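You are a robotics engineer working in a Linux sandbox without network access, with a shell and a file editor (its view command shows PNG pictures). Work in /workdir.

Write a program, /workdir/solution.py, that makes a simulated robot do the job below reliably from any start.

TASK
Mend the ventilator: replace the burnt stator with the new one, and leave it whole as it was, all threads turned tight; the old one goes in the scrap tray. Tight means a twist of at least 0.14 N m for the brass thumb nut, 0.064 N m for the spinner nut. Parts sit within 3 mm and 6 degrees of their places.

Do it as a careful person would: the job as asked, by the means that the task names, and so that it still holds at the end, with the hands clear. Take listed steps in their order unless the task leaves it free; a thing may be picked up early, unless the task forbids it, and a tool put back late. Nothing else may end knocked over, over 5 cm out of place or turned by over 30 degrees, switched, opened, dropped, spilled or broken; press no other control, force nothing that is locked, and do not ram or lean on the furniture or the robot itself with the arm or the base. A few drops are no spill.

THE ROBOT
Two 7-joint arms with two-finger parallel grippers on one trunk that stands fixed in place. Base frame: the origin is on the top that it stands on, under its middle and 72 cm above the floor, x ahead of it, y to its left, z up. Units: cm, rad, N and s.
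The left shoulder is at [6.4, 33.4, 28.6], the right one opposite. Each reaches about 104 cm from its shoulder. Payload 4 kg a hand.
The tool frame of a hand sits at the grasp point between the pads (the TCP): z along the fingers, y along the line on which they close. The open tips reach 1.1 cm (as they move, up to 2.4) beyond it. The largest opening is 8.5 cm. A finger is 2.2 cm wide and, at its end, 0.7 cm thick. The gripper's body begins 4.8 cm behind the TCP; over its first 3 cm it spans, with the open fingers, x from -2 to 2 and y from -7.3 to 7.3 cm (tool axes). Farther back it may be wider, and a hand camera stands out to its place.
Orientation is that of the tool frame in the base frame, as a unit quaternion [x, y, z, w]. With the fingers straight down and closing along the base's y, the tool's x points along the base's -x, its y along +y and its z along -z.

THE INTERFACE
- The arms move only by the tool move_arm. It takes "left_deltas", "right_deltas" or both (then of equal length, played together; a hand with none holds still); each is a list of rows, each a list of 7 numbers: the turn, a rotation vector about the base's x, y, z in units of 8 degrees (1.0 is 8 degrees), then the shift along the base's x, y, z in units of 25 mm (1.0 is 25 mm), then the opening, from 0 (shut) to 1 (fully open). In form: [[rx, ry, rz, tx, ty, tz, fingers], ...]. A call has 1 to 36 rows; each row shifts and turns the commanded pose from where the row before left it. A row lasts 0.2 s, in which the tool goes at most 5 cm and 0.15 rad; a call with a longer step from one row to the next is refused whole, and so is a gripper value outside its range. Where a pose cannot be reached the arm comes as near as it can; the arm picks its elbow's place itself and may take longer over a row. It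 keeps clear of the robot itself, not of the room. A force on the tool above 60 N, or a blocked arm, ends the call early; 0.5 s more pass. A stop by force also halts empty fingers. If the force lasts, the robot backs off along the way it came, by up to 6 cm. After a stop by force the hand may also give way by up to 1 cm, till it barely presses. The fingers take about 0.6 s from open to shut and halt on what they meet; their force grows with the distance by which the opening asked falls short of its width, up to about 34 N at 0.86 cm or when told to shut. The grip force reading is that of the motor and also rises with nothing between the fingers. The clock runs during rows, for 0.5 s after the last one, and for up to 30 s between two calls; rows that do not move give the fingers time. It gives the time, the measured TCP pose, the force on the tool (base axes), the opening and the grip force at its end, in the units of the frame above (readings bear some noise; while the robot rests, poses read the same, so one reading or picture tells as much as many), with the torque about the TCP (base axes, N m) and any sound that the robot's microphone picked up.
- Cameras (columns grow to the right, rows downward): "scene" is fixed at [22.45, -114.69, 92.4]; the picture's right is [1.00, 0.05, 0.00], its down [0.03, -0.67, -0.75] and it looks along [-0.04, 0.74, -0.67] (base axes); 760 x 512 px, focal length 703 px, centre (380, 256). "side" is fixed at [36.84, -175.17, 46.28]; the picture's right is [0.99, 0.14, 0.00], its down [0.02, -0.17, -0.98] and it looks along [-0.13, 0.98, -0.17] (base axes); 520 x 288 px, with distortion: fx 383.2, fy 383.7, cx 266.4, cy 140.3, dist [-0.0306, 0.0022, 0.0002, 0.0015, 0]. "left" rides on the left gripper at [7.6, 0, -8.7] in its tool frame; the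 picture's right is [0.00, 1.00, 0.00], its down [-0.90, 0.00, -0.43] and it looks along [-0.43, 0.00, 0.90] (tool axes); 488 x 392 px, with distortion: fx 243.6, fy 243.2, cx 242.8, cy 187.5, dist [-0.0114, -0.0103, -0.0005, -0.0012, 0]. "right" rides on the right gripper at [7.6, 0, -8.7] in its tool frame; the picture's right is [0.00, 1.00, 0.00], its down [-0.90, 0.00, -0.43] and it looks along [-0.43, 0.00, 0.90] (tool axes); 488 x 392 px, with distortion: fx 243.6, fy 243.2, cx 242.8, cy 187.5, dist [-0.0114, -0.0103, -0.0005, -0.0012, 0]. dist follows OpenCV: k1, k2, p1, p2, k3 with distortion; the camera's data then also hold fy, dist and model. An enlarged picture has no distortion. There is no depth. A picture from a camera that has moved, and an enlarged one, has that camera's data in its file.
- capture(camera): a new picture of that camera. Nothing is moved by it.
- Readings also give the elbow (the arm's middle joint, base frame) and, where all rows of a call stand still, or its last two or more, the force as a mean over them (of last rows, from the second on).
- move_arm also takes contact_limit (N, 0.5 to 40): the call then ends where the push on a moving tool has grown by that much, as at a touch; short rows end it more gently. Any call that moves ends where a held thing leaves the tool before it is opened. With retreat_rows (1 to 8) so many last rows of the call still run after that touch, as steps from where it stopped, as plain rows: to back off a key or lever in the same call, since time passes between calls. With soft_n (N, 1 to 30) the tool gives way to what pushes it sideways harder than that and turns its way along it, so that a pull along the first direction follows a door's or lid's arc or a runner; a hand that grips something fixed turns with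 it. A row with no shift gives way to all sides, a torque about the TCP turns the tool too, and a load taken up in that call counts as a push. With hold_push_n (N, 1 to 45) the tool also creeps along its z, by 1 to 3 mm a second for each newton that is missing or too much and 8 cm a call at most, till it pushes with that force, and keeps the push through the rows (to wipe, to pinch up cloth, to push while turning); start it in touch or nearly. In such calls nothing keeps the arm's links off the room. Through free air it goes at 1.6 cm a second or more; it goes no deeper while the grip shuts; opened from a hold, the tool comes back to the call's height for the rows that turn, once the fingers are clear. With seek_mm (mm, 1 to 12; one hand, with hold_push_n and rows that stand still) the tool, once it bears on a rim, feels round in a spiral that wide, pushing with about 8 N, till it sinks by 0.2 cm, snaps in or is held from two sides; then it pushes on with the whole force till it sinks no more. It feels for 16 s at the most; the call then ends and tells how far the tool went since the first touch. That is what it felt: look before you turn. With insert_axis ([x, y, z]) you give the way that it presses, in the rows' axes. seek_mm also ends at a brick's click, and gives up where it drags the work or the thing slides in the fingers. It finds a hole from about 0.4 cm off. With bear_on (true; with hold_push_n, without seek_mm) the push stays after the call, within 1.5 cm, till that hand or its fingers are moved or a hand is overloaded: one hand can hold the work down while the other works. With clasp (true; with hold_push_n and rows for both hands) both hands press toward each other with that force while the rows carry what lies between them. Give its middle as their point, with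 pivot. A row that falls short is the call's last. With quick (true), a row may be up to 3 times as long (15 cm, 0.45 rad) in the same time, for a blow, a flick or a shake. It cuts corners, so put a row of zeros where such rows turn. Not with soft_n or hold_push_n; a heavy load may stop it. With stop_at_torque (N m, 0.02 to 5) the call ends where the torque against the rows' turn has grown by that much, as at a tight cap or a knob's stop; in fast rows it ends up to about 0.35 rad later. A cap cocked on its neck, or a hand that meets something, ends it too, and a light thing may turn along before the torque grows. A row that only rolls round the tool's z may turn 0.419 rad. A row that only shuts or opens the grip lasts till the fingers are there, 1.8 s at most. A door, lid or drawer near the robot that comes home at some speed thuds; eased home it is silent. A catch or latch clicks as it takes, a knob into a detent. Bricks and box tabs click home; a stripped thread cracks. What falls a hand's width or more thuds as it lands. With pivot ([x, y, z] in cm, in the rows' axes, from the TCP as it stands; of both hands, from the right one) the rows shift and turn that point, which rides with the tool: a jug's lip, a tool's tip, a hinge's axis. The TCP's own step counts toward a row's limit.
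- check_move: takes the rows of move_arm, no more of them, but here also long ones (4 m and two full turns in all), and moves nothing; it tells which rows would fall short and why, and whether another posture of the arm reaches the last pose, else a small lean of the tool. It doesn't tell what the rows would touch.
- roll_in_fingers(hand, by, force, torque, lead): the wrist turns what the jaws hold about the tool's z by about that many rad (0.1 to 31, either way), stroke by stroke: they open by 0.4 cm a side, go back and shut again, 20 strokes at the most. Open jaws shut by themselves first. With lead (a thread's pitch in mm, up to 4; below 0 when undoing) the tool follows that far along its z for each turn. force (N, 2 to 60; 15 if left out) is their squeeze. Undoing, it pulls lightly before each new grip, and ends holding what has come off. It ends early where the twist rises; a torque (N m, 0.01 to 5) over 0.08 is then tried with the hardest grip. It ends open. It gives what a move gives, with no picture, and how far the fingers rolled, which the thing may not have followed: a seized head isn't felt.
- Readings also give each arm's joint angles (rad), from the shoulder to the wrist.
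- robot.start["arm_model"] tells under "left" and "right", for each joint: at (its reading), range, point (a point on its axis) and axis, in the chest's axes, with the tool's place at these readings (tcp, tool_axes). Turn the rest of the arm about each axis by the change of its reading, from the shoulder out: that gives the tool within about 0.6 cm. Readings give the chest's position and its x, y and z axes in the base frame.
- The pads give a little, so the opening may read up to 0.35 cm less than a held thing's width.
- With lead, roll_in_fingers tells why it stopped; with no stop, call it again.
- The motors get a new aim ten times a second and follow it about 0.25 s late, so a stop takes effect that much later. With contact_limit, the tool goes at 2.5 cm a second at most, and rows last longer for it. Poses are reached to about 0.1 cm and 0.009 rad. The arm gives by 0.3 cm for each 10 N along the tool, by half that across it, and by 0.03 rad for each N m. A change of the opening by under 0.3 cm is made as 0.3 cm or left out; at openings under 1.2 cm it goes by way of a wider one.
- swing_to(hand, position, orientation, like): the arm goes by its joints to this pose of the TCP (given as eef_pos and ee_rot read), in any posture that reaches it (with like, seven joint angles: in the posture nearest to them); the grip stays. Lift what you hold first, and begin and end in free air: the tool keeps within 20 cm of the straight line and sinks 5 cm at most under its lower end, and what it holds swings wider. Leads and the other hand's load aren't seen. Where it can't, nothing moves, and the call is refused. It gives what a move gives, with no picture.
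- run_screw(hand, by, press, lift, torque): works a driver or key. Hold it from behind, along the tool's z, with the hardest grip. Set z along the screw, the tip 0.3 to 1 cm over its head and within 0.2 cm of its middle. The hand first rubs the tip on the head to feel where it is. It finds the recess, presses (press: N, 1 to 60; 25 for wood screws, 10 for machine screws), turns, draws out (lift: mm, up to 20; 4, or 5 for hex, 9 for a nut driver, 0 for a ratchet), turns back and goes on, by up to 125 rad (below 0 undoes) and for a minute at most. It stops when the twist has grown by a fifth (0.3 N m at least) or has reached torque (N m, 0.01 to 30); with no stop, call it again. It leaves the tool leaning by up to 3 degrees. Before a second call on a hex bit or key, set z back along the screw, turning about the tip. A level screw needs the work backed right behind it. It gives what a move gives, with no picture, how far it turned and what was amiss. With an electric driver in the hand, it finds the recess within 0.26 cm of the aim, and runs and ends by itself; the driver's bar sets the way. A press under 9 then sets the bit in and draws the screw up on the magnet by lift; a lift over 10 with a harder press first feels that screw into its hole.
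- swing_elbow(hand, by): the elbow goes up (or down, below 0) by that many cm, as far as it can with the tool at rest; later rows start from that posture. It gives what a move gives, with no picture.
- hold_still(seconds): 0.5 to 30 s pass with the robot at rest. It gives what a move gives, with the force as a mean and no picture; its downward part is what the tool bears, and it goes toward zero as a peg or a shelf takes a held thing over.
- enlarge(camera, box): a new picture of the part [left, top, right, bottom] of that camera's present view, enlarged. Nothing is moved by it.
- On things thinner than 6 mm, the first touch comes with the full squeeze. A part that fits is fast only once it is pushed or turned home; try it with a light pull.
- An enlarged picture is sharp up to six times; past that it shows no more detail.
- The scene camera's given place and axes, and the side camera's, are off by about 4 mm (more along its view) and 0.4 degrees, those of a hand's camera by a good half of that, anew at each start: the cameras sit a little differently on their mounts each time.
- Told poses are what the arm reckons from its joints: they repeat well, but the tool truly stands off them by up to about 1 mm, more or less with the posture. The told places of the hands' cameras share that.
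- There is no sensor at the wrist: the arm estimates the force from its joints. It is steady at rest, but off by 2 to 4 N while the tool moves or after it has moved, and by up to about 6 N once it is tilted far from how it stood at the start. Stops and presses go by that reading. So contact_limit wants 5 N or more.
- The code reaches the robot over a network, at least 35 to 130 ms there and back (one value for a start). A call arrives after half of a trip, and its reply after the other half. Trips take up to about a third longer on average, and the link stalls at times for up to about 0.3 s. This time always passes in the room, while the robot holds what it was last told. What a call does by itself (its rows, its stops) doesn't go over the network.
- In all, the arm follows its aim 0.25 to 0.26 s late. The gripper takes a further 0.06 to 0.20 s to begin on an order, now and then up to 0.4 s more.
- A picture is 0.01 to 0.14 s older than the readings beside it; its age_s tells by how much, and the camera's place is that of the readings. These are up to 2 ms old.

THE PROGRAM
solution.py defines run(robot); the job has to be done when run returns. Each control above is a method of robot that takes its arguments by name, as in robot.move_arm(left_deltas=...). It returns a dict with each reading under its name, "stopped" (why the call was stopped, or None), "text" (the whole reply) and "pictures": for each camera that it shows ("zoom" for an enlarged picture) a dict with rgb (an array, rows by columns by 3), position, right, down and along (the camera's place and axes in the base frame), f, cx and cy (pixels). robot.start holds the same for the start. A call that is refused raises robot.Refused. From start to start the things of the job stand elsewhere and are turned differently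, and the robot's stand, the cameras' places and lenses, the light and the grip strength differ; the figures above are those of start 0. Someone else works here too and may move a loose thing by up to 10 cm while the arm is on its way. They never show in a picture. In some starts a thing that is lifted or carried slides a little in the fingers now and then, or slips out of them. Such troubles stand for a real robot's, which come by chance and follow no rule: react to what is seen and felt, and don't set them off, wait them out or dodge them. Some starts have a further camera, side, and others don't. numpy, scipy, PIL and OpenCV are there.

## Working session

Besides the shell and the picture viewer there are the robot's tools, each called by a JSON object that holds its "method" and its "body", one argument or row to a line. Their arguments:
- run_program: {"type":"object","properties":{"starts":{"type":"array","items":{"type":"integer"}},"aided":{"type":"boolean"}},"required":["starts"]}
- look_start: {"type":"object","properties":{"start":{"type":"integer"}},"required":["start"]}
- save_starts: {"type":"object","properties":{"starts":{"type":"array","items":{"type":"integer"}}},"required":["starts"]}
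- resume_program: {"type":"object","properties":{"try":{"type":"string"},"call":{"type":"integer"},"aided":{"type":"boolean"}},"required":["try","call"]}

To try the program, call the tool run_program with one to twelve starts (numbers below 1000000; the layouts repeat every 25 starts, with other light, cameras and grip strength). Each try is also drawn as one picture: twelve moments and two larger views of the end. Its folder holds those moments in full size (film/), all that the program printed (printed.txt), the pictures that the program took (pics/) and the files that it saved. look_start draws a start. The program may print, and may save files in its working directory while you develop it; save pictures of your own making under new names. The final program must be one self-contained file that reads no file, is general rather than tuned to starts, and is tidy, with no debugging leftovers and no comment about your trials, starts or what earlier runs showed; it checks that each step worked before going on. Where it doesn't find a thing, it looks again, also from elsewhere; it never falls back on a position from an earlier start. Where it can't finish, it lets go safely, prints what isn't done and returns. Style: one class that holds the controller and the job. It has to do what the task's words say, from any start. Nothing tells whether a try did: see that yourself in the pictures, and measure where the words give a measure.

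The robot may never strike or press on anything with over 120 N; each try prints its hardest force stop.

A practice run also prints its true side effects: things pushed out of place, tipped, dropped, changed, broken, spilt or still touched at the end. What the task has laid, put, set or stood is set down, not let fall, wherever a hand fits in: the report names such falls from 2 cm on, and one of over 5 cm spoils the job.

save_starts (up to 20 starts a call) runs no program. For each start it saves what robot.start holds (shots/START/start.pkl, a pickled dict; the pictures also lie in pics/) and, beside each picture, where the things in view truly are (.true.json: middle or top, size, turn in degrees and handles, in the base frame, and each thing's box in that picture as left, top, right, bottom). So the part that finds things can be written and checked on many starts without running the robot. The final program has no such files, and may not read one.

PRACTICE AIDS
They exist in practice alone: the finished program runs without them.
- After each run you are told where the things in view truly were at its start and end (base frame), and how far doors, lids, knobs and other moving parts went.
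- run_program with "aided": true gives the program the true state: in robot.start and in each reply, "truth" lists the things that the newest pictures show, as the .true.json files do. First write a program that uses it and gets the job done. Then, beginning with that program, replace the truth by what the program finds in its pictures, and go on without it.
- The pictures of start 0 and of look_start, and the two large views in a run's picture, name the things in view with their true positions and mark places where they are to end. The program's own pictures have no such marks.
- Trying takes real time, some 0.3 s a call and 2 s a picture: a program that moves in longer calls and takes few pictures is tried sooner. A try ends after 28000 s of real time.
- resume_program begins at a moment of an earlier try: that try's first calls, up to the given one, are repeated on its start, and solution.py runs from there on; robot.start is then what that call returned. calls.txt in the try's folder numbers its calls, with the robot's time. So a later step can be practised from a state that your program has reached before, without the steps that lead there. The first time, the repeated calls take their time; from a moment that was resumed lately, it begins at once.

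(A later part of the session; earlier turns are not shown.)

```bash
cd /workdir && cat src/50_survey.py src/60_handle.py
```

```text
    # ------------------------------------------------------------------ finding things

    def lookouts(self, hand, place, height, count):
        """Reachable poses that look down on a place from different sides, in the order of the wrist's turn."""
        for lean in (0, -25, 25):
            yaws = np.arange(0, 360, 20.0)
            turns = self.tool(yaws, lean)
            places = place - height * turns[:, :, 2]
            usable = np.flatnonzero(self.ease(hand, places, turns, self.FULL_GAP) > -3.0)
            if len(usable) >= 4:
                wrist = self.postures(hand, places[usable], turns[usable])[0][:, 6]
                order = [usable[index] for index in np.argsort(wrist) if abs(wrist[index]) < 2.3]
                if len(order) >= 4:
                    picks = [order[round(index)] for index in np.linspace(0, len(order) - 1, count)]
                    return list(zip(places[picks], turns[picks]))
        return []

    def vantage(self, place, height, count):
        """The hand that is the better placed to look at a place, and its lookouts."""
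        hands = sorted(self.HANDS, key=lambda hand: abs(np.linalg.norm(self.arm[hand].points[0] - place) - 42.0))
        for higher, hand in product((0.0, 7.0, 14.0), hands):
            if poses := self.lookouts(hand, place, height + higher, count):
                break
        return hand, poses

    def tour(self, hand, poses):
        """Go to those of the poses that the hand can get to, and give a picture at each."""
        self.rest(self.other(hand))
        for pose in poses:
            try:
                self.travel(hand, pose, self.FULL_GAP)
            except self.Blocked:
                continue
            yield self.snap(hand)

    def overlooks(self, hand):
        """Poses that together show this hand's half of the bench."""
        side = self.arm[hand].side
        return [(np.array([x, y * side, 36.0]), self.tool(yaw * side, lean))
                for x, y, yaw, lean in ((28, 55, 75, -20), (34, 42, 20, 0), (26, 16, -25, 0), (22, -8, -50, -15))]

    def chart(self, views):
        """Note the bare bench; whatever else stands on it and is not known becomes an obstacle."""
        bare = np.zeros_like(self.bare)
        for view in views:
            close = np.linalg.norm(self.cells - view.eye, axis=2) < 2.0 * view.eye[2]
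            bare |= close & (self.sample(self.bench_mask(view), self.project(view, self.cells)) > 0.99)
        pieces = ndimage.label(ndimage.binary_opening(bare, iterations=2))[0]
        self.bare = pieces == np.argmax(np.bincount(pieces[pieces > 0], minlength=2))
        self.columns = np.zeros((0, 4))
        self.bounds = np.percentile(self.cells[self.bare][:, 1], (0.5, 99.5)) + [-25.0, 25.0]
        self.front = np.percentile(np.where(self.bare, self.cells[..., 0], -99).max(0), 70)
        known = self.distances(self.cells.reshape(-1, 3)).reshape(self.bare.shape) < 2.0
        bench = ndimage.binary_closing(self.bare | known, iterations=2) | self.bare
        depth = ndimage.distance_transform_edt(~bench) * self.CELL
        behind = np.maximum.accumulate(self.bare[::-1], axis=0)[::-1]
        solid = (behind & (depth > 0.9) & (depth < 12))[::5, ::5]
        self.columns = np.c_[self.cells[::5, ::5][solid][:, :2], np.full(solid.sum(), 1.8),
                             np.minimum(30.0, 4.0 + 2.5 * depth[::5, ::5][solid])]

    def distances(self, places, skip=()):
        """How far these places lie from the nearest thing that stands on the bench."""
        columns = np.vstack([self.obstacles(skip), np.r_[self.MAST[0, :2], 8.0, 0.0]])
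        return np.concatenate([(np.linalg.norm(chunk[:, None, :2] - columns[:, :2], axis=2) - columns[:, 2]).min(1)
                               for chunk in np.array_split(places, 1 + len(places) // 3000)])

    def clearing(self, hand):
        """A place with much bare bench round it, over which the hand can turn freely."""
        share = ndimage.uniform_filter(self.bare.astype(float), 41)[::8, ::8].ravel()
        places, yaws = self.cells[::8, ::8].reshape(-1, 3)[share > 0.45], np.arange(0, 360, 60.0)
        ease = self.ease(hand, np.repeat(places + 14.0 * self.UP, len(yaws), axis=0),
                         self.tool(np.tile(yaws, len(places))), self.FULL_GAP)
        free = (ease.reshape(len(places), -1) > -2.0).mean(1)
        return places[np.argmax(free + share[share > 0.45] - np.linalg.norm(places - self.things["base"][0], axis=1) / 120)]

    def survey(self):
        """Look the bench over, calibrate the hands' cameras and find the ventilator, the new stator and the tray."""
        for hand in sorted(self.HANDS, key=lambda hand: -abs(self.arm[hand].aim[0][1])):
            self.raise_elbow(hand)
            self.rest(hand)
        views = []

        def gather(hand, poses):
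            for view in self.tour(hand, poses):
                views.append(view)
                bench = [np.dstack(self.tints(own)[:2])[self.bench_mask(own) > 0] for own in views if own.hand == hand]
                self.arm[hand].tint = np.median(np.vstack(bench + [self.arm[hand].tint]), axis=0)
                for name in {"tray", "new stator"} - set(self.things):
                    self.sight(view, name)

        for hand in self.HANDS:
            gather(hand, self.overlooks(hand))
        blades = self.part("impeller").seat + self.looks("impeller").level
        fans = [blob for view in views for blob in self.blobs([view], "impeller", [blades])]
        if not fans:
            raise RuntimeError("the ventilator is nowhere to be seen")
        fan = np.array(max(fans)[1]) * [1, 1, 0]
        self.place_fan((fan, np.eye(3)), 0.0)
        self.helper, self.worker = sorted(self.HANDS, key=lambda hand: np.linalg.norm(self.arm[hand].points[0] - fan))
        first = len(views)
        gather(self.worker, self.lookouts(self.worker, fan, 28.0, 4))
        close = slice(first, len(views))
        self.chart(views)
        for hand in (self.helper, self.worker):
            gather(hand, self.lookouts(hand, self.clearing(hand), 14.0, 3))
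            if self.calibrate(hand, [view for view in views if view.hand == hand]) < 40:
                raise RuntimeError("the %s hand's camera shows too little of the bench" % hand)
        views = [self.view(view.picture, view.hand) for view in views]
        base, agreement = self.fit(views[close] or views, "base", (fan, np.eye(3)), (2.5, 2.5, 0, 90))
        if agreement < 0.18:
            raise RuntimeError("the ventilator's base cannot be made out")
        self.place_fan(base, self.blade_yaw(views[close] or views, base[0] + self.UP * self.part("impeller").seat, 0.0))
        for name in {"tray", "new stator"} - set(self.things):
            self.search(name)
        self.chart(views)

    def look_round(self, name, place):
        """Look for a thing round a place. Returns whether it is found, or None where no hand can look."""
        if name not in self.lost:
            hand, poses = self.vantage(place, 22.0, 3)
            return any(self.sight(view, name) for view in self.tour(hand, poses)) if poses else None
        hand, poses = self.vantage(place, 20.0 + self.part(name).radius, 4)
        if views := list(self.tour(hand, poses)):
            return any(self.examine(name, point) for point in self.guesses(views, name, np.arange(0.8, 17.0, 1.2)))
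        return None

    def search(self, name):
        """Look for a thing where it was expected, then farther and farther away."""
        expected = self.things.get(name, self.things["base"])[0] * [1, 1, 0]
        places, covered = self.cells[::16, ::16][self.bare[::16, ::16]], []
        if self.look_round(name, expected):
            return
        for place in places[np.argsort(np.linalg.norm(places - expected, axis=1))]:
            if all(np.linalg.norm(place - other) > 18.0 for other in covered):
                found = self.look_round(name, place)
                if found:
                    return
                if found is not None:
                    covered.append(place)
        raise RuntimeError("the %s is nowhere to be seen" % name)

    def place_fan(self, base, blades):
        """Book the ventilator's parts as built in, given the pose of its base and the yaw of its blades."""
        self.things.update(base=base, rotor=base)
        for name in ("burnt stator", "new stator", *self.STACK):
            offset = self.STUDS.get(name, np.zeros(3))
            self.seats[name] = self.compose(base, (offset + self.UP * self.part(name).seat, self.spin(self.bearing(offset))))
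        self.seats["impeller"], self.blades_at_first = (self.seats["impeller"][0], self.spin(blades)), blades
        self.built, self.fast = {"burnt stator", *self.STACK}, {"spinner", *self.STUDS}
        self.things.update({name: (self.seats[name][0].copy(), self.seats[name][1]) for name in self.built})

    # ------------------------------------------------------------------ choosing grips and places

    def motor(self):
        """The names of all that is on the base now."""
        return {"base", "rotor"} | self.built

    def opening(self, width):
        return min(self.FULL_GAP, width + 1.4)

    def grip_pose(self, name, place, yaw, lean):
        """The tool pose that grips an upright part at a place; arrays of places and yaws give arrays."""
        part, turn, slant = self.part(name), self.tool(yaw, lean), np.radians(abs(lean))
        beyond = (part.hold - part.floor - 1.1 * np.sin(slant)) / np.cos(slant)
        return place + self.UP * part.hold + turn[..., 2] * (beyond - self.tip(part.width)), turn

    def backed(self, pose):
        """The pose from which the camera shows what lies between the fingers at the given one."""
        return pose[0] + 7.0 * self.UP - 4.0 * pose[1][..., 2], pose[1]

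    def grip_ease(self, name, hand, lean, places, yaws, at_motor=False):
        """The ease of each grip, with its approach."""
        pose = self.grip_pose(name, np.broadcast_to(places, (len(yaws), 3)), yaws, lean)
        gap, skip = self.opening(self.part(name).width), {name} | (self.motor() if at_motor else set())
        ease = self.ease(hand, *pose, gap, skip)
        lift = self.CLEAR - self.part(name).seat if at_motor else 4.5
        for others in (self.backed(pose)[0], pose[0] + lift * self.UP):
            usable = np.isfinite(ease)
            ease[usable] = np.minimum(ease[usable], self.ease(hand, others[usable], pose[1][usable], gap, skip))
        if at_motor:
            twist = yaws - self.yaw(self.seats[name])
            if self.kind(name) == "nut":
                ease[np.abs(self.wrap(twist, 180)) > 16] = -np.inf
            elif name == "shell":
                ease -= np.abs(self.wrap(twist - 45, 180)) / 15
        return ease

    def grips(self, name, hand, lean):
        """The tool yaws with which this hand could take the part where it is, and their ease."""
        yaws = self.yaw(self.things[name]) + np.arange(0, 360, {"stator": 90.0, "shell": 15.0}.get(self.kind(name), 30.0))
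        ease = self.grip_ease(name, hand, lean, self.things[name][0], yaws, name in self.built)
        return yaws[np.isfinite(ease)], ease[np.isfinite(ease)]

    def ways(self, name, at_motor=True):
        """Hands and leans for handling a part, the preferred ones first."""
        hands = (self.helper, self.worker) if self.kind(name) == "stator" else (self.worker, self.helper)
        leans = self.part(name).leans + (() if at_motor else (0, -22, 20, -47, 35))
        return [(hand, lean) for lean in dict.fromkeys(leans) for hand in hands]

    def graspable(self, name):
        """Whether a hand can take an upright part from where it stands on the bench."""
        return any(len(self.grips(name, *way)[0]) for way in self.ways(name, False))

    def spots(self, name):
        """Free places on the bench for a part, the best first."""
        edge = ndimage.distance_transform_edt(ndimage.binary_closing(self.bare, iterations=3)) * self.CELL
        front = self.front - self.cells[..., 0]
        usable = (edge > 1.5) & (front > 2.2 + self.part(name).width / 2)
        places, front = self.cells[::3, ::3][usable[::3, ::3]], front[::3, ::3][usable[::3, ::3]]
        spare = self.distances(places, {name}) - self.part(name).radius
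        for other in {"new stator", *self.lost} & set(self.things) - self.built - {name}:
            spare = np.minimum(spare, np.linalg.norm((places - self.things[other][0])[:, :2], axis=1) - 7.0 - self.part(name).radius)
        cost = (0.1 * np.linalg.norm(places - self.things["base"][0], axis=1)
                + 0.7 * np.maximum(4.0 - spare, 0) + 0.25 * np.maximum(9.0 - front, 0))
        order = np.argsort(cost)
        return places[order][spare[order] > 0.8]

    def landing(self, name, hand, lean, from_yaw, onward=None):
        """The best free place and tool yaw for setting a part down, or None; onward rates them further."""
        spots = self.spots(name)
        for least, chunk in product((-2.5, -5.0), np.array_split(spots, 1 + len(spots) // 12)):
            places, yaws = np.repeat(chunk, 12, axis=0), np.tile(from_yaw + np.arange(-180, 180, 30.0), len(chunk))
            ease = self.grip_ease(name, hand, lean, places, yaws) - np.abs(yaws - from_yaw) / 150
            usable = np.flatnonzero(ease > least)
            if onward and len(usable):
                usable = usable[onward(places[usable], yaws[usable])]
            if len(usable):
                best = usable[np.argmax(ease[usable])]
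                return places[best], yaws[best]
        return None

    def plan_parking(self, name, onward=None):
        """A grip, as hand, lean and yaw, and a place with a yaw for moving a part to the bench."""
        for hand, lean in self.ways(name, name in self.built):
            yaws, ease = self.grips(name, hand, lean)
            landing = self.landing(name, hand, lean, yaws[np.argmax(ease)], onward) if len(yaws) else None
            if landing:
                return (hand, lean, yaws[np.argmax(ease)]), landing
        raise RuntimeError("no hand can move the %s to a free place" % name)

    def plan_carry(self, name, goal, ways, at_motor):
        """A grip, and the goal with a tool yaw, for carrying a part to a pose; None if there is none."""
        turns = self.yaw(goal) - self.yaw(self.things[name]) + np.arange(0, 360, self.part(name).period)
        for hand, lean in ways:
            yaws, ease = self.grips(name, hand, lean)
            if len(yaws):
                ends = yaws[:, None] + turns
                distinct, index = np.unique(np.round(ends % 360, 3), return_inverse=True)
                ease = (ease[:, None] - np.abs(self.wrap(turns)) / 150
                        + self.grip_ease(name, hand, lean, goal[0], distinct, at_motor)[index.reshape(ends.shape)])
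                best = np.unravel_index(np.argmax(ease), ease.shape)
                if np.isfinite(ease[best]):
                    return (hand, lean, yaws[best[0]]), (goal[0], ends[best])
        return None

    def onward(self, name):
        """A test of places and yaws on the bench: can a grip that suits the motor take the part from there?"""
        turns = np.arange(0, 360, 90.0)
        ways = [way for way in self.ways(name)
                if np.isfinite(self.grip_ease(name, *way, self.seats[name][0], self.yaw(self.seats[name]) + turns, True)).any()]
        return lambda places, yaws: np.any([self.grip_ease(name, *way, places, yaws + turn) > -2.5
                                            for way in ways for turn in turns], axis=0)

    # ------------------------------------------------------------------ handling parts

    def close_in(self, hand, pose, leeway=0.0):
        """Lower the open fingers to a pose, or to a touch within a leeway of it. Returns False after backing out."""
        arm = self.arm[hand]
        start, near = arm.aim, (0.4 * pose[0] + 0.6 * self.backed(pose)[0], pose[1])
        if not self.reaches(hand, [near, pose]):
            arm.barred.append(pose)
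        elif self.glide(hand, near) and self.glide(hand, pose, stride=0.5, contact_limit=9):
            self.settle(hand, pose)
            return True
        elif np.linalg.norm(arm.aim[0] - pose[0]) < leeway:
            self.shift(hand, 0.1 * self.UP)
            return True
        self.glide(hand, start, stride=2.0)
        return False

    def pinch(self, hand, width, leeway=0.25):
        """Close the fingers on something of this width. Returns False after letting go and backing out."""
        if abs(self.grip(hand, max(width - 1.2, 0.0)) - width + 0.05) < leeway:
            return True
        self.grip(hand, self.opening(width))
        self.glide(hand, self.backed(self.arm[hand].aim), stride=2.0)
        return False

    def reach_for(self, name, hand, lean, yaw):
        """Look at a part and put the open fingers round it. Returns False when it has to be planned anew."""
        self.rest(self.other(hand))
        expected = self.things[name]
        self.travel(hand, self.backed(self.grip_pose(name, expected[0], yaw, lean)), self.opening(self.part(name).width))
        if not self.inspect(hand, name):
            if name in self.built or not self.sight(self.snap(hand), name):
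                self.lose(name)
            return False
        turned = self.wrap(self.yaw(self.things[name]) - self.yaw(expected))
        if np.linalg.norm(self.things[name][0] - expected[0]) > 0.9 or abs(turned) > 8:
            return False
        return self.close_in(hand, self.grip_pose(name, self.things[name][0], yaw + turned, lean))

    def take(self, name, hand, lean, yaw):
        """Grip a part and lift it clear. Returns whether the hand has it."""
        arm, width = self.arm[hand], self.part(name).width
        if not self.reach_for(name, hand, lean, yaw):
            return False
        if not self.pinch(hand, width):
            self.lose(name)
            return False
        thing = self.things.pop(name)
        place, turn = self.compose(self.invert(self.pose(hand)), thing)
        arm.held = SimpleNamespace(name=name, width=width, lean=lean, pose=(place * [1, 0, 1], turn),
                                   twist=self.hand_yaw(hand) - self.yaw(thing))
        if name in self.built:
            self.built.remove(name)
            if name == "impeller":
                self.seats[name] = self.seats[name][0], thing[1] @ self.spin(0.6 * self.KEY_PLAY)
            fit = self.STUD_TOP + 0.3 if self.kind(name) in ("stator", "nut") else self.SHAFT_TOP + 0.3
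            self.shift(hand, self.UP * (fit - thing[0][2]), stride=0.35)
            self.shift(hand, self.UP * (self.CLEAR - fit), stride=1.5)
        else:
            self.shift(hand, self.UP * 4.0, stride=1.0)
        return True

    def carrying(self, hand, place, yaw):
        """The tool pose that holds the part upright at a place, with about this tool yaw."""
        held = self.arm[hand].held
        return self.compose((place, self.spin(yaw - held.twist)), self.invert(held.pose))

    def held_height(self, hand):
        return self.compose(self.pose(hand), self.arm[hand].held.pose)[0][2]

    def let_go(self, hand, height):
        """Open the fingers round a part that stands at this height, back away and see that it stays."""
        held = self.arm[hand].held
        self.release(hand)
        self.things[held.name][0][2] = height
        self.grip(hand, self.opening(held.width))
        self.glide(hand, self.backed(self.arm[hand].aim), stride=1.5)
        if held.name in self.lost or not self.inspect(hand, held.name):
            self.lose(held.name)

    def set_down(self, hand, place, yaw):
        """Lower the held part onto a free place. Returns False, still holding it, if something is in the way."""
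        arm = self.arm[hand]
        name, hover = arm.held.name, self.carrying(hand, place + 4.5 * self.UP, yaw)
        if np.linalg.norm(hover[0] - arm.aim[0]) > 1.0 or np.abs(hover[1] - arm.aim[1]).max() > 0.1:
            self.travel(hand, hover)
        if name in self.lost or not self.inspect_held(hand):
            self.lose(name)
        leeway = 2.2 if name in self.lost else 0.9
        self.glide(hand, self.carrying(hand, place + 3.5 * self.UP, yaw), stride=1.0, contact_limit=9)
        for _ in range(2):
            self.glide(hand, self.carrying(hand, place - 0.6 * leeway * self.UP, yaw), stride=0.4, contact_limit=6)
            if self.held_height(hand) < place[2] + leeway:
                self.let_go(hand, place[2])
                return True
            self.shift(hand, 0.5 * self.UP)
        self.shift(hand, 4.0 * self.UP, stride=1.5)
        return False

    def put_aside(self, hand, landing=None):
        """Stand the held part on the bench."""
        arm = self.arm[hand]
        name = arm.held.name
        for _ in range(4):
            landing = landing or self.landing(name, hand, arm.held.lean, self.hand_yaw(hand))
            if landing is None:
                break
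            if self.set_down(hand, *landing):
                return
            self.columns = np.vstack([self.columns, (*landing[0][:2], 2.0 + self.part(name).radius, 4.5)])
            landing = None
        raise RuntimeError("there is no free place for the %s" % name)

    def insert(self, hand, yaw):
        """Lower the held part onto its seat, feeling round for the holes; if it does not go home, it stays in the hand."""
        arm = self.arm[hand]
        name, seat = arm.held.name, self.entry(arm.held.name)
        self.travel(hand, self.carrying(hand, np.r_[seat[:2], self.CLEAR], yaw))
        if not self.inspect_held(hand):
            return
        height = {"stator": self.STUD_TOP - 0.6, "nut": self.STUD_TOP + 0.4}.get(self.kind(name), self.SHAFT_TOP + 0.4)
        self.glide(hand, self.carrying(hand, np.r_[seat[:2], self.CLEAR], yaw), stride=1.0)
        for count, (offset, turn) in enumerate(self.probes(name)):
            if count % 4 == 1 and not self.inspect_held(hand):
                break
            pose = self.carrying(hand, np.r_[seat[:2], height] + offset, yaw + turn)
            self.glide(hand, pose, stride=1.0, contact_limit=12)
            self.settle(hand, pose)
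            self.shift(hand, self.UP * (seat[2] - 0.35 - height), stride=0.3, contact_limit=6)
            if self.held_height(hand) < seat[2] + 0.22:
                self.built.add(name)
                self.let_go(hand, seat[2])
                return
            height = self.held_height(hand) + 0.35
            self.shift(hand, 0.35 * self.UP)
        else:
            if name == "impeller":
                self.seats[name] = self.seats[name][0], self.seats[name][1] @ self.spin(120.0)
        self.shift(hand, self.UP * (self.CLEAR - height), stride=0.5)

    def entry(self, name):
        """Where a part comes to rest when it is lowered onto its seat; a nut rests on its thread's start."""
        thread = self.THREADS.get(self.kind(name))
        return self.seats[name][0] + self.UP * (thread.turns * thread.pitch if thread else 0.0)

    def probes(self, name):
        """Small shifts and turns to try, one after the other, while a part does not go down."""
        turns = {"shell": (1.5, -1.5), "stator": (1.5, -1.5), "impeller": (20, -20, 45, -45)}.get(self.kind(name), ())
        ring = [(0.13 * self.heading(angle), 0.0) for angle in (0, 180, 60, 240, 120, 300)]
        return [(np.zeros(3), turn) for turn in (0.0, 0.0, *turns)] + ring
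```

```bash
cd /workdir && cat src/65_fallen.py src/70_job.py
```

```text
    # ------------------------------------------------------------------ fallen parts

    def examine(self, name, point):
        """Look closely at a point from several sides and book a lost part that lies there. Returns whether it does."""
        part, looks = self.part(name), self.looks(name)
        hand, poses = self.vantage(point, 15.0 + part.radius, 4)
        views = [self.zoom(hand, point, max(looks.field, 0.8 * part.radius) + 0.5) for _ in self.tour(hand, poses)]
        shares = [self.share(view, name, (point - looks.level * self.UP, np.eye(3))) for view in views]
        views = [view for view, share in zip(views, shares) if share > max(0.1, 0.5 * max(shares))]
        if len(views) < 2:
            return False
        pose, agreement = self.fit_freely(views, self.kind(name), point)
        if agreement < looks.sure:
            return False
        if self.tilt(pose) < 25.0:
            square = part.period in (90, 180)
            turn = self.spin(self.yaw(pose)) if square else self.seats[name][1]
            place = self.middle(name, pose) - self.UP * part.height / 2
            upright, as_upright = self.fit(views, self.kind(name), (place, turn), (0.5, 0.5, 0.9, 6 * square))
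            if as_upright > 0.92 * agreement:
                pose = upright
                if name == "impeller":
                    pose = pose[0], self.spin(self.blade_yaw(views, pose[0], self.yaw(self.things[name])))
        self.things[name] = pose
        if self.tilt(pose) < 0.1 and self.stands_well(name):
            self.lost.remove(name)
        return True

    def stands_well(self, name):
        """Whether an upright part is home on its seat or stands free on the bench; if so, its height is put right."""
        place, seat = self.things[name][0], self.seats[name][0]
        seated = np.linalg.norm((place - seat)[:2]) < 0.6
        height = np.clip(place[2], seat[2], self.entry(name)[2]) if seated else self.support(place)
        if abs(place[2] - height) > 0.55:
            return False
        place[2] = height
        if seated:
            self.built.add(name)
            self.fast |= {name} & {"spinner", *self.STUDS}
        return seated or name == "burnt stator" and self.in_tray(name) or height == 0.0 and self.graspable(name)

    def rescues(self, name):
        """Grips for a part that lies anyhow, the best first, each with the lean that then rights it most and the tilt left."""
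        pose, yaws, found = self.things[name], np.arange(0, 360, 6.0), []
        middle = self.middle(name, pose)
        floor = max(self.support(middle), middle[2] - self.depth(name, self.tilt(pose))) + 0.12
        for (level, width, sides, slant), lean in product(self.HOLDS[self.kind(name)], range(-60, 46, 15)):
            turns, slope = self.tool(yaws, lean), abs(np.sin(np.radians(lean)))
            lines = np.array([self.heading(side) for side in sides] or [self.UP]) @ pose[1].T
            askew = np.degrees(np.arccos(np.minimum(np.abs(turns[:, :, 1] @ lines.T).max(1), 1.0)))
            axis = pose[1][:, 2] @ turns
            righting = np.degrees(np.arctan2(-axis[:, 0], -axis[:, 2])) if sides else np.zeros(len(yaws))
            final = np.clip(righting, -50.0, 45.0)
            left = np.abs(righting - final) if sides else np.full(len(yaws), 90.0)
            beyond = 0.45 - 1.1 * np.abs(np.sin(np.radians(righting))) * (slant < 90)
            tips = pose[0] + level * pose[1][:, 2] + beyond[:, None] * turns[:, :, 2]
            # A pad that would touch the floor is slid up along its edge, and then raised.
            lack = np.maximum(floor + 1.1 * slope - tips[:, 2], 0)[:, None]
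            slide = np.minimum(lack / slope, 0.8) if lean else 0.0
            places = (tips + slide * np.sign(turns[:, 2:, 0]) * turns[:, :, 0] + (lack - slide * slope) * self.UP
                      - self.tip(width) * turns[:, :, 2])
            cost = left / 12 + askew / 3 + abs(lean) / 40 + np.abs(final) / 60 + 3.0 * (not sides)
            index = np.flatnonzero((askew < 16.0) & (np.abs(righting) <= slant))
            for hand in self.HANDS:
                grips, gap = (places[index], turns[index]), self.opening(width)
                ease = np.minimum(self.ease(hand, *grips, gap, {name}, margin=-0.6), self.ease(hand, *self.backed(grips), gap))
                found += [SimpleNamespace(rating=rating - cost[i], hand=hand, pose=(places[i], turns[i]), yaw=yaws[i],
                                          width=width, lean=final[i], left=left[i])
                          for i, rating in zip(index, ease) if np.isfinite(rating)]
        return sorted(found, key=lambda grip: -grip.rating)

    def plan_rescue(self, name):
        """The best grip for a part that lies anyhow, with the part's pose in the righted hand and a landing; or None."""
        tried = set()
        for grip in self.rescues(name):
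            if (grip.hand, round(grip.lean / 20)) in tried:
                continue
            tried.add((grip.hand, round(grip.lean / 20)))
            righted = self.compose((np.zeros(3), self.tool(0.0, grip.lean)), self.compose(self.invert(grip.pose), self.things[name]))

            def onward(places, yaws, toward=self.bearing(righted[1][:, 2])):
                return np.any([self.grip_ease(name, hand, lean, places, yaws + toward + 180.0 * (lean < 0)) > -2.5
                               for hand in self.HANDS for lean in (45, -45)], axis=0)

            if landing := self.landing(name, grip.hand, grip.lean, grip.yaw, onward if grip.left > 25.0 else None):
                return grip, righted, landing
        return None

    def stand_up(self, name, grip, righted, landing):
        """Take a part from where it lies, turn it upright as far as the hand can, and set it on a free place."""
        hand, arm, lean = grip.hand, self.arm[grip.hand], np.radians(grip.lean)
        self.rest(self.other(hand))
        self.travel(hand, self.backed(grip.pose), self.opening(grip.width))
        if not (self.close_in(hand, grip.pose, 0.6) and self.pinch(hand, grip.width, 0.4)):
            arm.barred.append(grip.pose)
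            return
        pose, foot = self.things.pop(name), self.middle(name, righted)
        foot[2] = min(foot[2] - self.depth(name, grip.left), -self.tip(grip.width) * np.cos(lean) - 1.1 * abs(np.sin(lean)))
        arm.held = SimpleNamespace(name=name, width=grip.width, lean=grip.lean, twist=0.0,
                                   pose=self.compose((np.zeros(3), self.tool(0.0, grip.lean).T), (foot, np.eye(3))))
        middle, rise = self.middle(name, pose), 5.0
        if np.linalg.norm((middle - self.things["base"][0])[:2]) < 3.0 + self.part(name).radius:
            rise = max(rise, min(self.CLEAR - middle[2] + self.depth(name, self.tilt(pose)), 13.0))
        if self.shift(hand, rise * self.UP, stride=0.4, contact_limit=25):
            self.put_aside(hand, landing)
        else:
            arm.barred.append(grip.pose)
            self.glide(hand, grip.pose, stride=0.4, contact_limit=9)
            self.let_go(hand, 0.0)

    def regain(self, name):
        """Find a lost part and, unless it stands well, stand it on the bench; a part that is in the way is moved first."""
        self.free_blades()
        covered = name == "spinner" and "impeller" in self.built
        if not covered:
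            self.search(name)
        elif not self.look_round(name, self.things[name][0] * [1, 1, 0]):
            return self.park("impeller")
        if name not in self.lost:
            return None
        if plan := self.plan_rescue(name):
            return self.stand_up(name, *plan)
        loose = {"new stator", *self.STACK} - self.built - {name} | ({"impeller"} if covered else set())
        room = {other: np.linalg.norm((self.things[other][0] - self.things[name][0])[:2]) - self.part(other).radius for other in loose}
        if min(room.values(), default=np.inf) > 7.0:
            raise RuntimeError("no hand can get at the %s" % name)
        return self.park(min(room, key=room.get))

    # ------------------------------------------------------------------ threads

    def stroke(self, name):
        """The widest and easiest stroke with which the worker can turn a nut: its middle yaw, lean and rolls."""
        yaws = self.yaw(self.seats[name]) + np.arange(0, 360, 6.0)
        for half, lean in product(range(int(self.THREADS[self.kind(name)].sweep / 2), 23, -6), (0, 4, -4)):
            middles = self.grip_ease(name, self.worker, lean, self.things[name][0], yaws, True)
            if name != "spinner":
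                middles[np.abs(self.wrap(yaws - yaws[0], 180)) + half > 49] = -np.inf
            rolls = np.linspace(-half, half, 1 + int(np.ceil(half / 12)))
            for yaw in yaws[np.argsort(-middles)][:np.isfinite(middles).sum()]:
                stroke = SimpleNamespace(name=name, yaw=yaw, lean=lean, rolls=rolls)
                poses = self.on_nut(stroke, rolls)
                wrist = self.postures(self.worker, *poses)[0][:, 6]
                ease = self.ease(self.worker, *poses, self.part(name).width + 0.8, self.motor())
                if np.isfinite(ease).all() and np.abs(wrist).max() < 2.85 and np.ptp(wrist) < 3.0:
                    return stroke
        raise RuntimeError("no hand can turn the %s" % name)

    def on_nut(self, stroke, roll=0.0):
        """The tool pose on a nut at a point of a stroke; an array of rolls gives arrays."""
        place, turn = self.grip_pose(stroke.name, self.things[stroke.name][0], stroke.yaw, stroke.lean)
        return place + np.zeros(np.shape(roll) + (3,)), turn @ self.spin(-roll)

    def bar_blades(self, stroke):
        """Put the helper's shut fingers between two blades, so that the rotor cannot turn. Returns whether they are there."""
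        fan, hand = self.things["base"][0], self.helper
        turning = self.postures(self.worker, *self.on_nut(stroke, stroke.rolls))[0]
        rival = self.spheres(self.worker, turning, self.opening(self.part("spinner").width))
        poses = []
        for gap, skew, lean in product((0, 120, 240), (0, -15, 15, -30, 30), (50, 40, 60)):
            side = self.yaw(self.things["impeller"]) + self.BLADE_GAP + gap
            turn = self.tool(side + skew, lean)
            poses.append((fan + 7.2 * self.heading(side) + 10.3 * self.UP - self.tip(0) * turn[:, 2], turn, abs(skew) / 60))
        places, turns, skews = map(np.array, zip(*poses))
        ease = self.ease(hand, places, turns, 0.0, self.motor(), rival) - skews
        if not np.isfinite(ease).any():
            raise RuntimeError("no hand can hold the impeller")
        pose = places[np.argmax(ease)], turns[np.argmax(ease)]
        try:
            self.travel(hand, (pose[0] + 4.0 * self.UP - 4.0 * pose[1][:, 2], pose[1]), 0.0)
        except self.Blocked:
            self.arm[hand].barred.append(pose)
            return False
        if self.glide(hand, pose, stride=0.5, contact_limit=9):
            return True
        self.free_blades()
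        return False

    def free_blades(self):
        """Take the helper's fingers out from between the blades, if they are there."""
        arm = self.arm[self.helper]
        if arm.gap == 0.0:
            self.shift(self.helper, 4.0 * self.UP - 4.0 * arm.aim[1][:, 2], stride=1.0)
            self.rest(self.helper)

    def start_turning(self, name):
        """Set the worker's open fingers round a nut on its thread. Returns the stroke, or None if they did not get there."""
        stroke = self.stroke(name)
        if self.reach_for(name, self.worker, stroke.lean, stroke.yaw):
            if name != "spinner" or self.bar_blades(stroke):
                return stroke
            self.glide(self.worker, self.backed(self.on_nut(stroke)), stride=1.5)
        return None

    def stop_turning(self, stroke):
        """Take the hands off a nut."""
        self.free_blades()
        self.glide(self.worker, self.on_nut(stroke), gap=self.part(stroke.name).width + 0.8)
        self.glide(self.worker, self.backed(self.on_nut(stroke)), stride=1.5)

    def engaged(self, name):
        """By how many turns a nut is on its thread."""
        return (self.entry(name)[2] - self.things[name][0][2]) / self.THREADS[self.kind(name)].pitch

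    def wind(self, stroke, turns, squeeze):
        """Turn a nut stroke by stroke, following its thread; turns above zero undo it. Returns False if the hand is stopped."""
        name, rolls = stroke.name, stroke.rolls * np.sign(turns)
        width, place = self.part(name).width, self.things[name][0]
        self.glide(self.worker, self.on_nut(stroke, rolls[0]), gap=width + 0.7)
        for _ in range(int(np.ceil(abs(turns) * 360 / (np.ptp(stroke.rolls) - 3.0)))):
            steps = [(*self.on_nut(stroke, roll), width - squeeze) for roll in rolls]
            steps.append((*steps[-1][:2], width + 0.7))
            rise = self.THREADS[self.kind(name)].pitch * (rolls[-1] - rolls[0]) / 360
            place[2] = np.clip(place[2] + rise, self.seats[name][0][2], self.entry(name)[2])
            if not self.play(self.worker, steps + [(*self.on_nut(stroke, roll), width + 0.7) for roll in rolls[-2::-1]]):
                self.grip(self.worker, width + 0.7)
                return False
        return True

    def comes_off(self, stroke):
        """Try a nut with a light pull and leave it where it was."""
        hand, width = self.worker, self.part(stroke.name).width
        self.glide(hand, self.on_nut(stroke), gap=width + 0.7)
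        self.grip(hand, width - 1.0)
        free = self.shift(hand, 0.6 * self.UP, stride=0.1, contact_limit=6)
        missing = self.now[hand + "_finger_gap"] < width - 0.6
        if not missing:
            self.glide(hand, self.on_nut(stroke), stride=0.2)
        self.grip(hand, width + 0.7)
        return free or missing

    def undo(self, name):
        """Unscrew a nut until it yields to a light pull."""
        if stroke := self.start_turning(name):
            for extra in (0.3, 0.7, 1.5, 3.0):
                if not self.wind(stroke, self.engaged(name) + extra, 0.6):
                    break
                if self.comes_off(stroke):
                    self.fast.discard(name)
                    break
            self.stop_turning(stroke)

    def tighten(self, stroke):
        """Turn a nut until the twist has risen. Returns whether it is tight."""
        hand, name = self.worker, stroke.name
        for _ in range(14):
            self.glide(hand, self.on_nut(stroke, stroke.rolls[-1] - 3.0), gap=self.part(name).width + 0.7)
            self.now = self.robot.roll_in_fingers(hand=hand, by=float(np.radians(min(86.0, np.ptp(stroke.rolls) - 6.0))),
                                                  force=15.0, torque=self.THREADS[self.kind(name)].twist)
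            self.arm[hand].aim, self.arm[hand].gap = self.pose(hand), self.now[hand + "_finger_gap"]
            if "torque asked for" in (self.now["stopped"] or ""):
                self.things[name][0][2] = self.seats[name][0][2]
                return not self.comes_off(stroke)
        return False

    def centre_impeller(self, stroke):
        """Tightening leaves the shaft at one end of its play in the hub: turn it to the middle, and both to where they stood."""
        hand, width, roll = self.worker, self.part("spinner").width, stroke.rolls[0]

        def blades():
            sector = self.hand_yaw(hand) + np.array([-60.0, 60.0])
            return self.blade_yaw([self.snap(hand)], self.seats["impeller"][0], self.blades_at_first, sector)

        def turn(by):
            end = np.clip(roll + by, stroke.rolls[0], min(stroke.rolls[0] + 56.0, stroke.rolls[-1]))
            self.glide(hand, self.on_nut(stroke, end))
            return end

        self.glide(hand, self.on_nut(stroke, roll), gap=width + 0.7)
        self.grip(hand, width - 0.6)
        centred = blades() - roll - self.KEY_PLAY
        for _ in range(5):
            missing = self.wrap(blades() - roll - centred, 120)
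            if missing < 1.5:
                break
            roll = turn(missing)
        roll = turn(-10.0)
        self.free_blades()
        self.glide(hand, self.on_nut(stroke, max(roll + self.blades_at_first - blades(), stroke.rolls[0] - 12.0)))
        self.grip(hand, width + 0.7)

    def screw_on(self, name):
        """Run a nut down its thread and tighten it; one that does not get tight is taken off for a new start."""
        if stroke := self.start_turning(name):
            self.fast.add(name)
            turns = self.THREADS[self.kind(name)].turns - (0.5 if name == "spinner" else 0.0)
            wound = self.wind(stroke, min(self.engaged(name) - turns, 0.0), 0.4)
            if wound and self.tighten(stroke):
                self.tight.add(name)
                if name == "spinner":
                    self.centre_impeller(stroke)
            self.stop_turning(stroke)
            if wound and name not in self.tight:
                self.undo(name)
                if name in self.built - self.fast:
                    self.park(name)

    # ------------------------------------------------------------------ the job

    def park(self, name, onward=None):
        """Take a part off the motor, or from where it stands, and stand it on a free place."""
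        self.things.pop("room for the " + name, None)
        if name not in self.built and (name in self.lost or not self.graspable(name)):
            self.lose(name)
            return
        grip, landing = self.plan_parking(name, onward)
        if self.take(name, *grip):
            self.put_aside(grip[0], landing)

    def in_tray(self, name):
        return np.abs(self.compose(self.invert(self.things["tray"]), self.things[name])[0]).max() < 2.8

    def scrap(self, name):
        """Stand a part in the tray."""
        self.search("tray")
        place, turn = self.things["tray"]
        plan = self.plan_carry(name, (place + self.UP * self.TRAY_FLOOR, turn), self.ways(name, name in self.built), False)
        if plan is None:
            self.scrapped = self.in_tray(name)
            if not self.scrapped:
                self.park(name)
        elif self.take(name, *plan[0]):
            hand, (goal, yaw) = plan[0][0], plan[1]
            self.travel(hand, self.carrying(hand, goal + 4.5 * self.UP, yaw))
            view = self.snap(hand)
            there = self.tray_as_booked(view) or self.sight(view, "tray") and np.linalg.norm(self.things["tray"][0] - place) < 1.0
            self.scrapped = there and self.set_down(hand, goal, yaw) and self.in_tray(name) and name not in self.lost

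    def install(self, name):
        """Fetch a part from the bench and seat it on the motor."""
        plan = self.plan_carry(name, self.seats[name], self.ways(name), True)
        if plan is None:
            self.park(name, self.onward(name))
            return
        (hand, lean, yaw), (place, end_yaw) = plan
        self.rest(self.other(hand))
        self.travel(hand, self.backed(self.grip_pose(name, place, end_yaw, lean)), self.opening(self.part(name).width))
        self.inspect_seat(hand, name)
        if self.take(name, hand, lean, yaw):
            missing = self.yaw(self.seats[name]) - end_yaw + self.arm[hand].held.twist
            self.insert(hand, end_yaw + self.wrap(missing, self.part(name).period))

    def next_step(self):
        """The step that is due, as a method and its argument; None when the job is done."""
        for hand, arm in self.arm.items():
            if arm.held:
                return self.put_aside, hand
        if self.lost:
            return self.regain, self.lost[-1]
        for name in reversed(self.STACK):
            if name in self.built and "burnt stator" in self.built:
                return self.undo if name in self.fast else self.park, name
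        if not self.scrapped:
            return self.scrap, "burnt stator"
        for name in ("new stator", *self.STACK):
            if name not in self.built:
                return self.install, name
            if self.kind(name) in self.THREADS and name not in self.tight:
                return self.screw_on, name
        return None

    def mend(self):
        """The whole job; a step that has not worked is due again."""
        self.survey()
        for name in ("impeller", "shell"):
            self.things["room for the " + name] = self.plan_parking(name)[1][0], np.eye(3)
        visits = Counter()
        while step := self.next_step():
            stage = frozenset(self.built), len(self.fast), len(self.tight), self.scrapped
            if not visits[stage]:
                for arm in self.arm.values():
                    arm.barred.clear()
            visits[stage] += 1
            if visits[stage] > 20:
                raise RuntimeError("the step %s (%s) fails again and again" % (step[0].__name__, step[1]))
            with suppress(self.Slipped, self.Blocked):
                step[0](step[1])
        for hand in self.HANDS:
            self.rest(hand)

    def give_up(self, reason):
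        """Set down what is held, take the hands away and say what is left to do."""
        for hand, arm in self.arm.items():
            try:
                if arm.held:
                    self.put_aside(hand)
                if arm.aim[0][2] < 24.0:
                    self.grip(hand, min(self.FULL_GAP, self.now[hand + "_finger_gap"] + 1.0))
                    self.shift(hand, 8.0 * self.UP, stride=1.0, contact_limit=15)
                self.rest(hand)
            except (RuntimeError, self.Blocked, self.Slipped, self.robot.Refused):
                print("The %s hand could not be taken clear." % hand)
        print("The ventilator is not mended: %s." % reason)


def run(robot):
    mender = Mender(robot)
    try:
        mender.mend()
    except (RuntimeError, Mender.Blocked, Mender.Slipped, robot.Refused) as trouble:
        mender.give_up(trouble)
```

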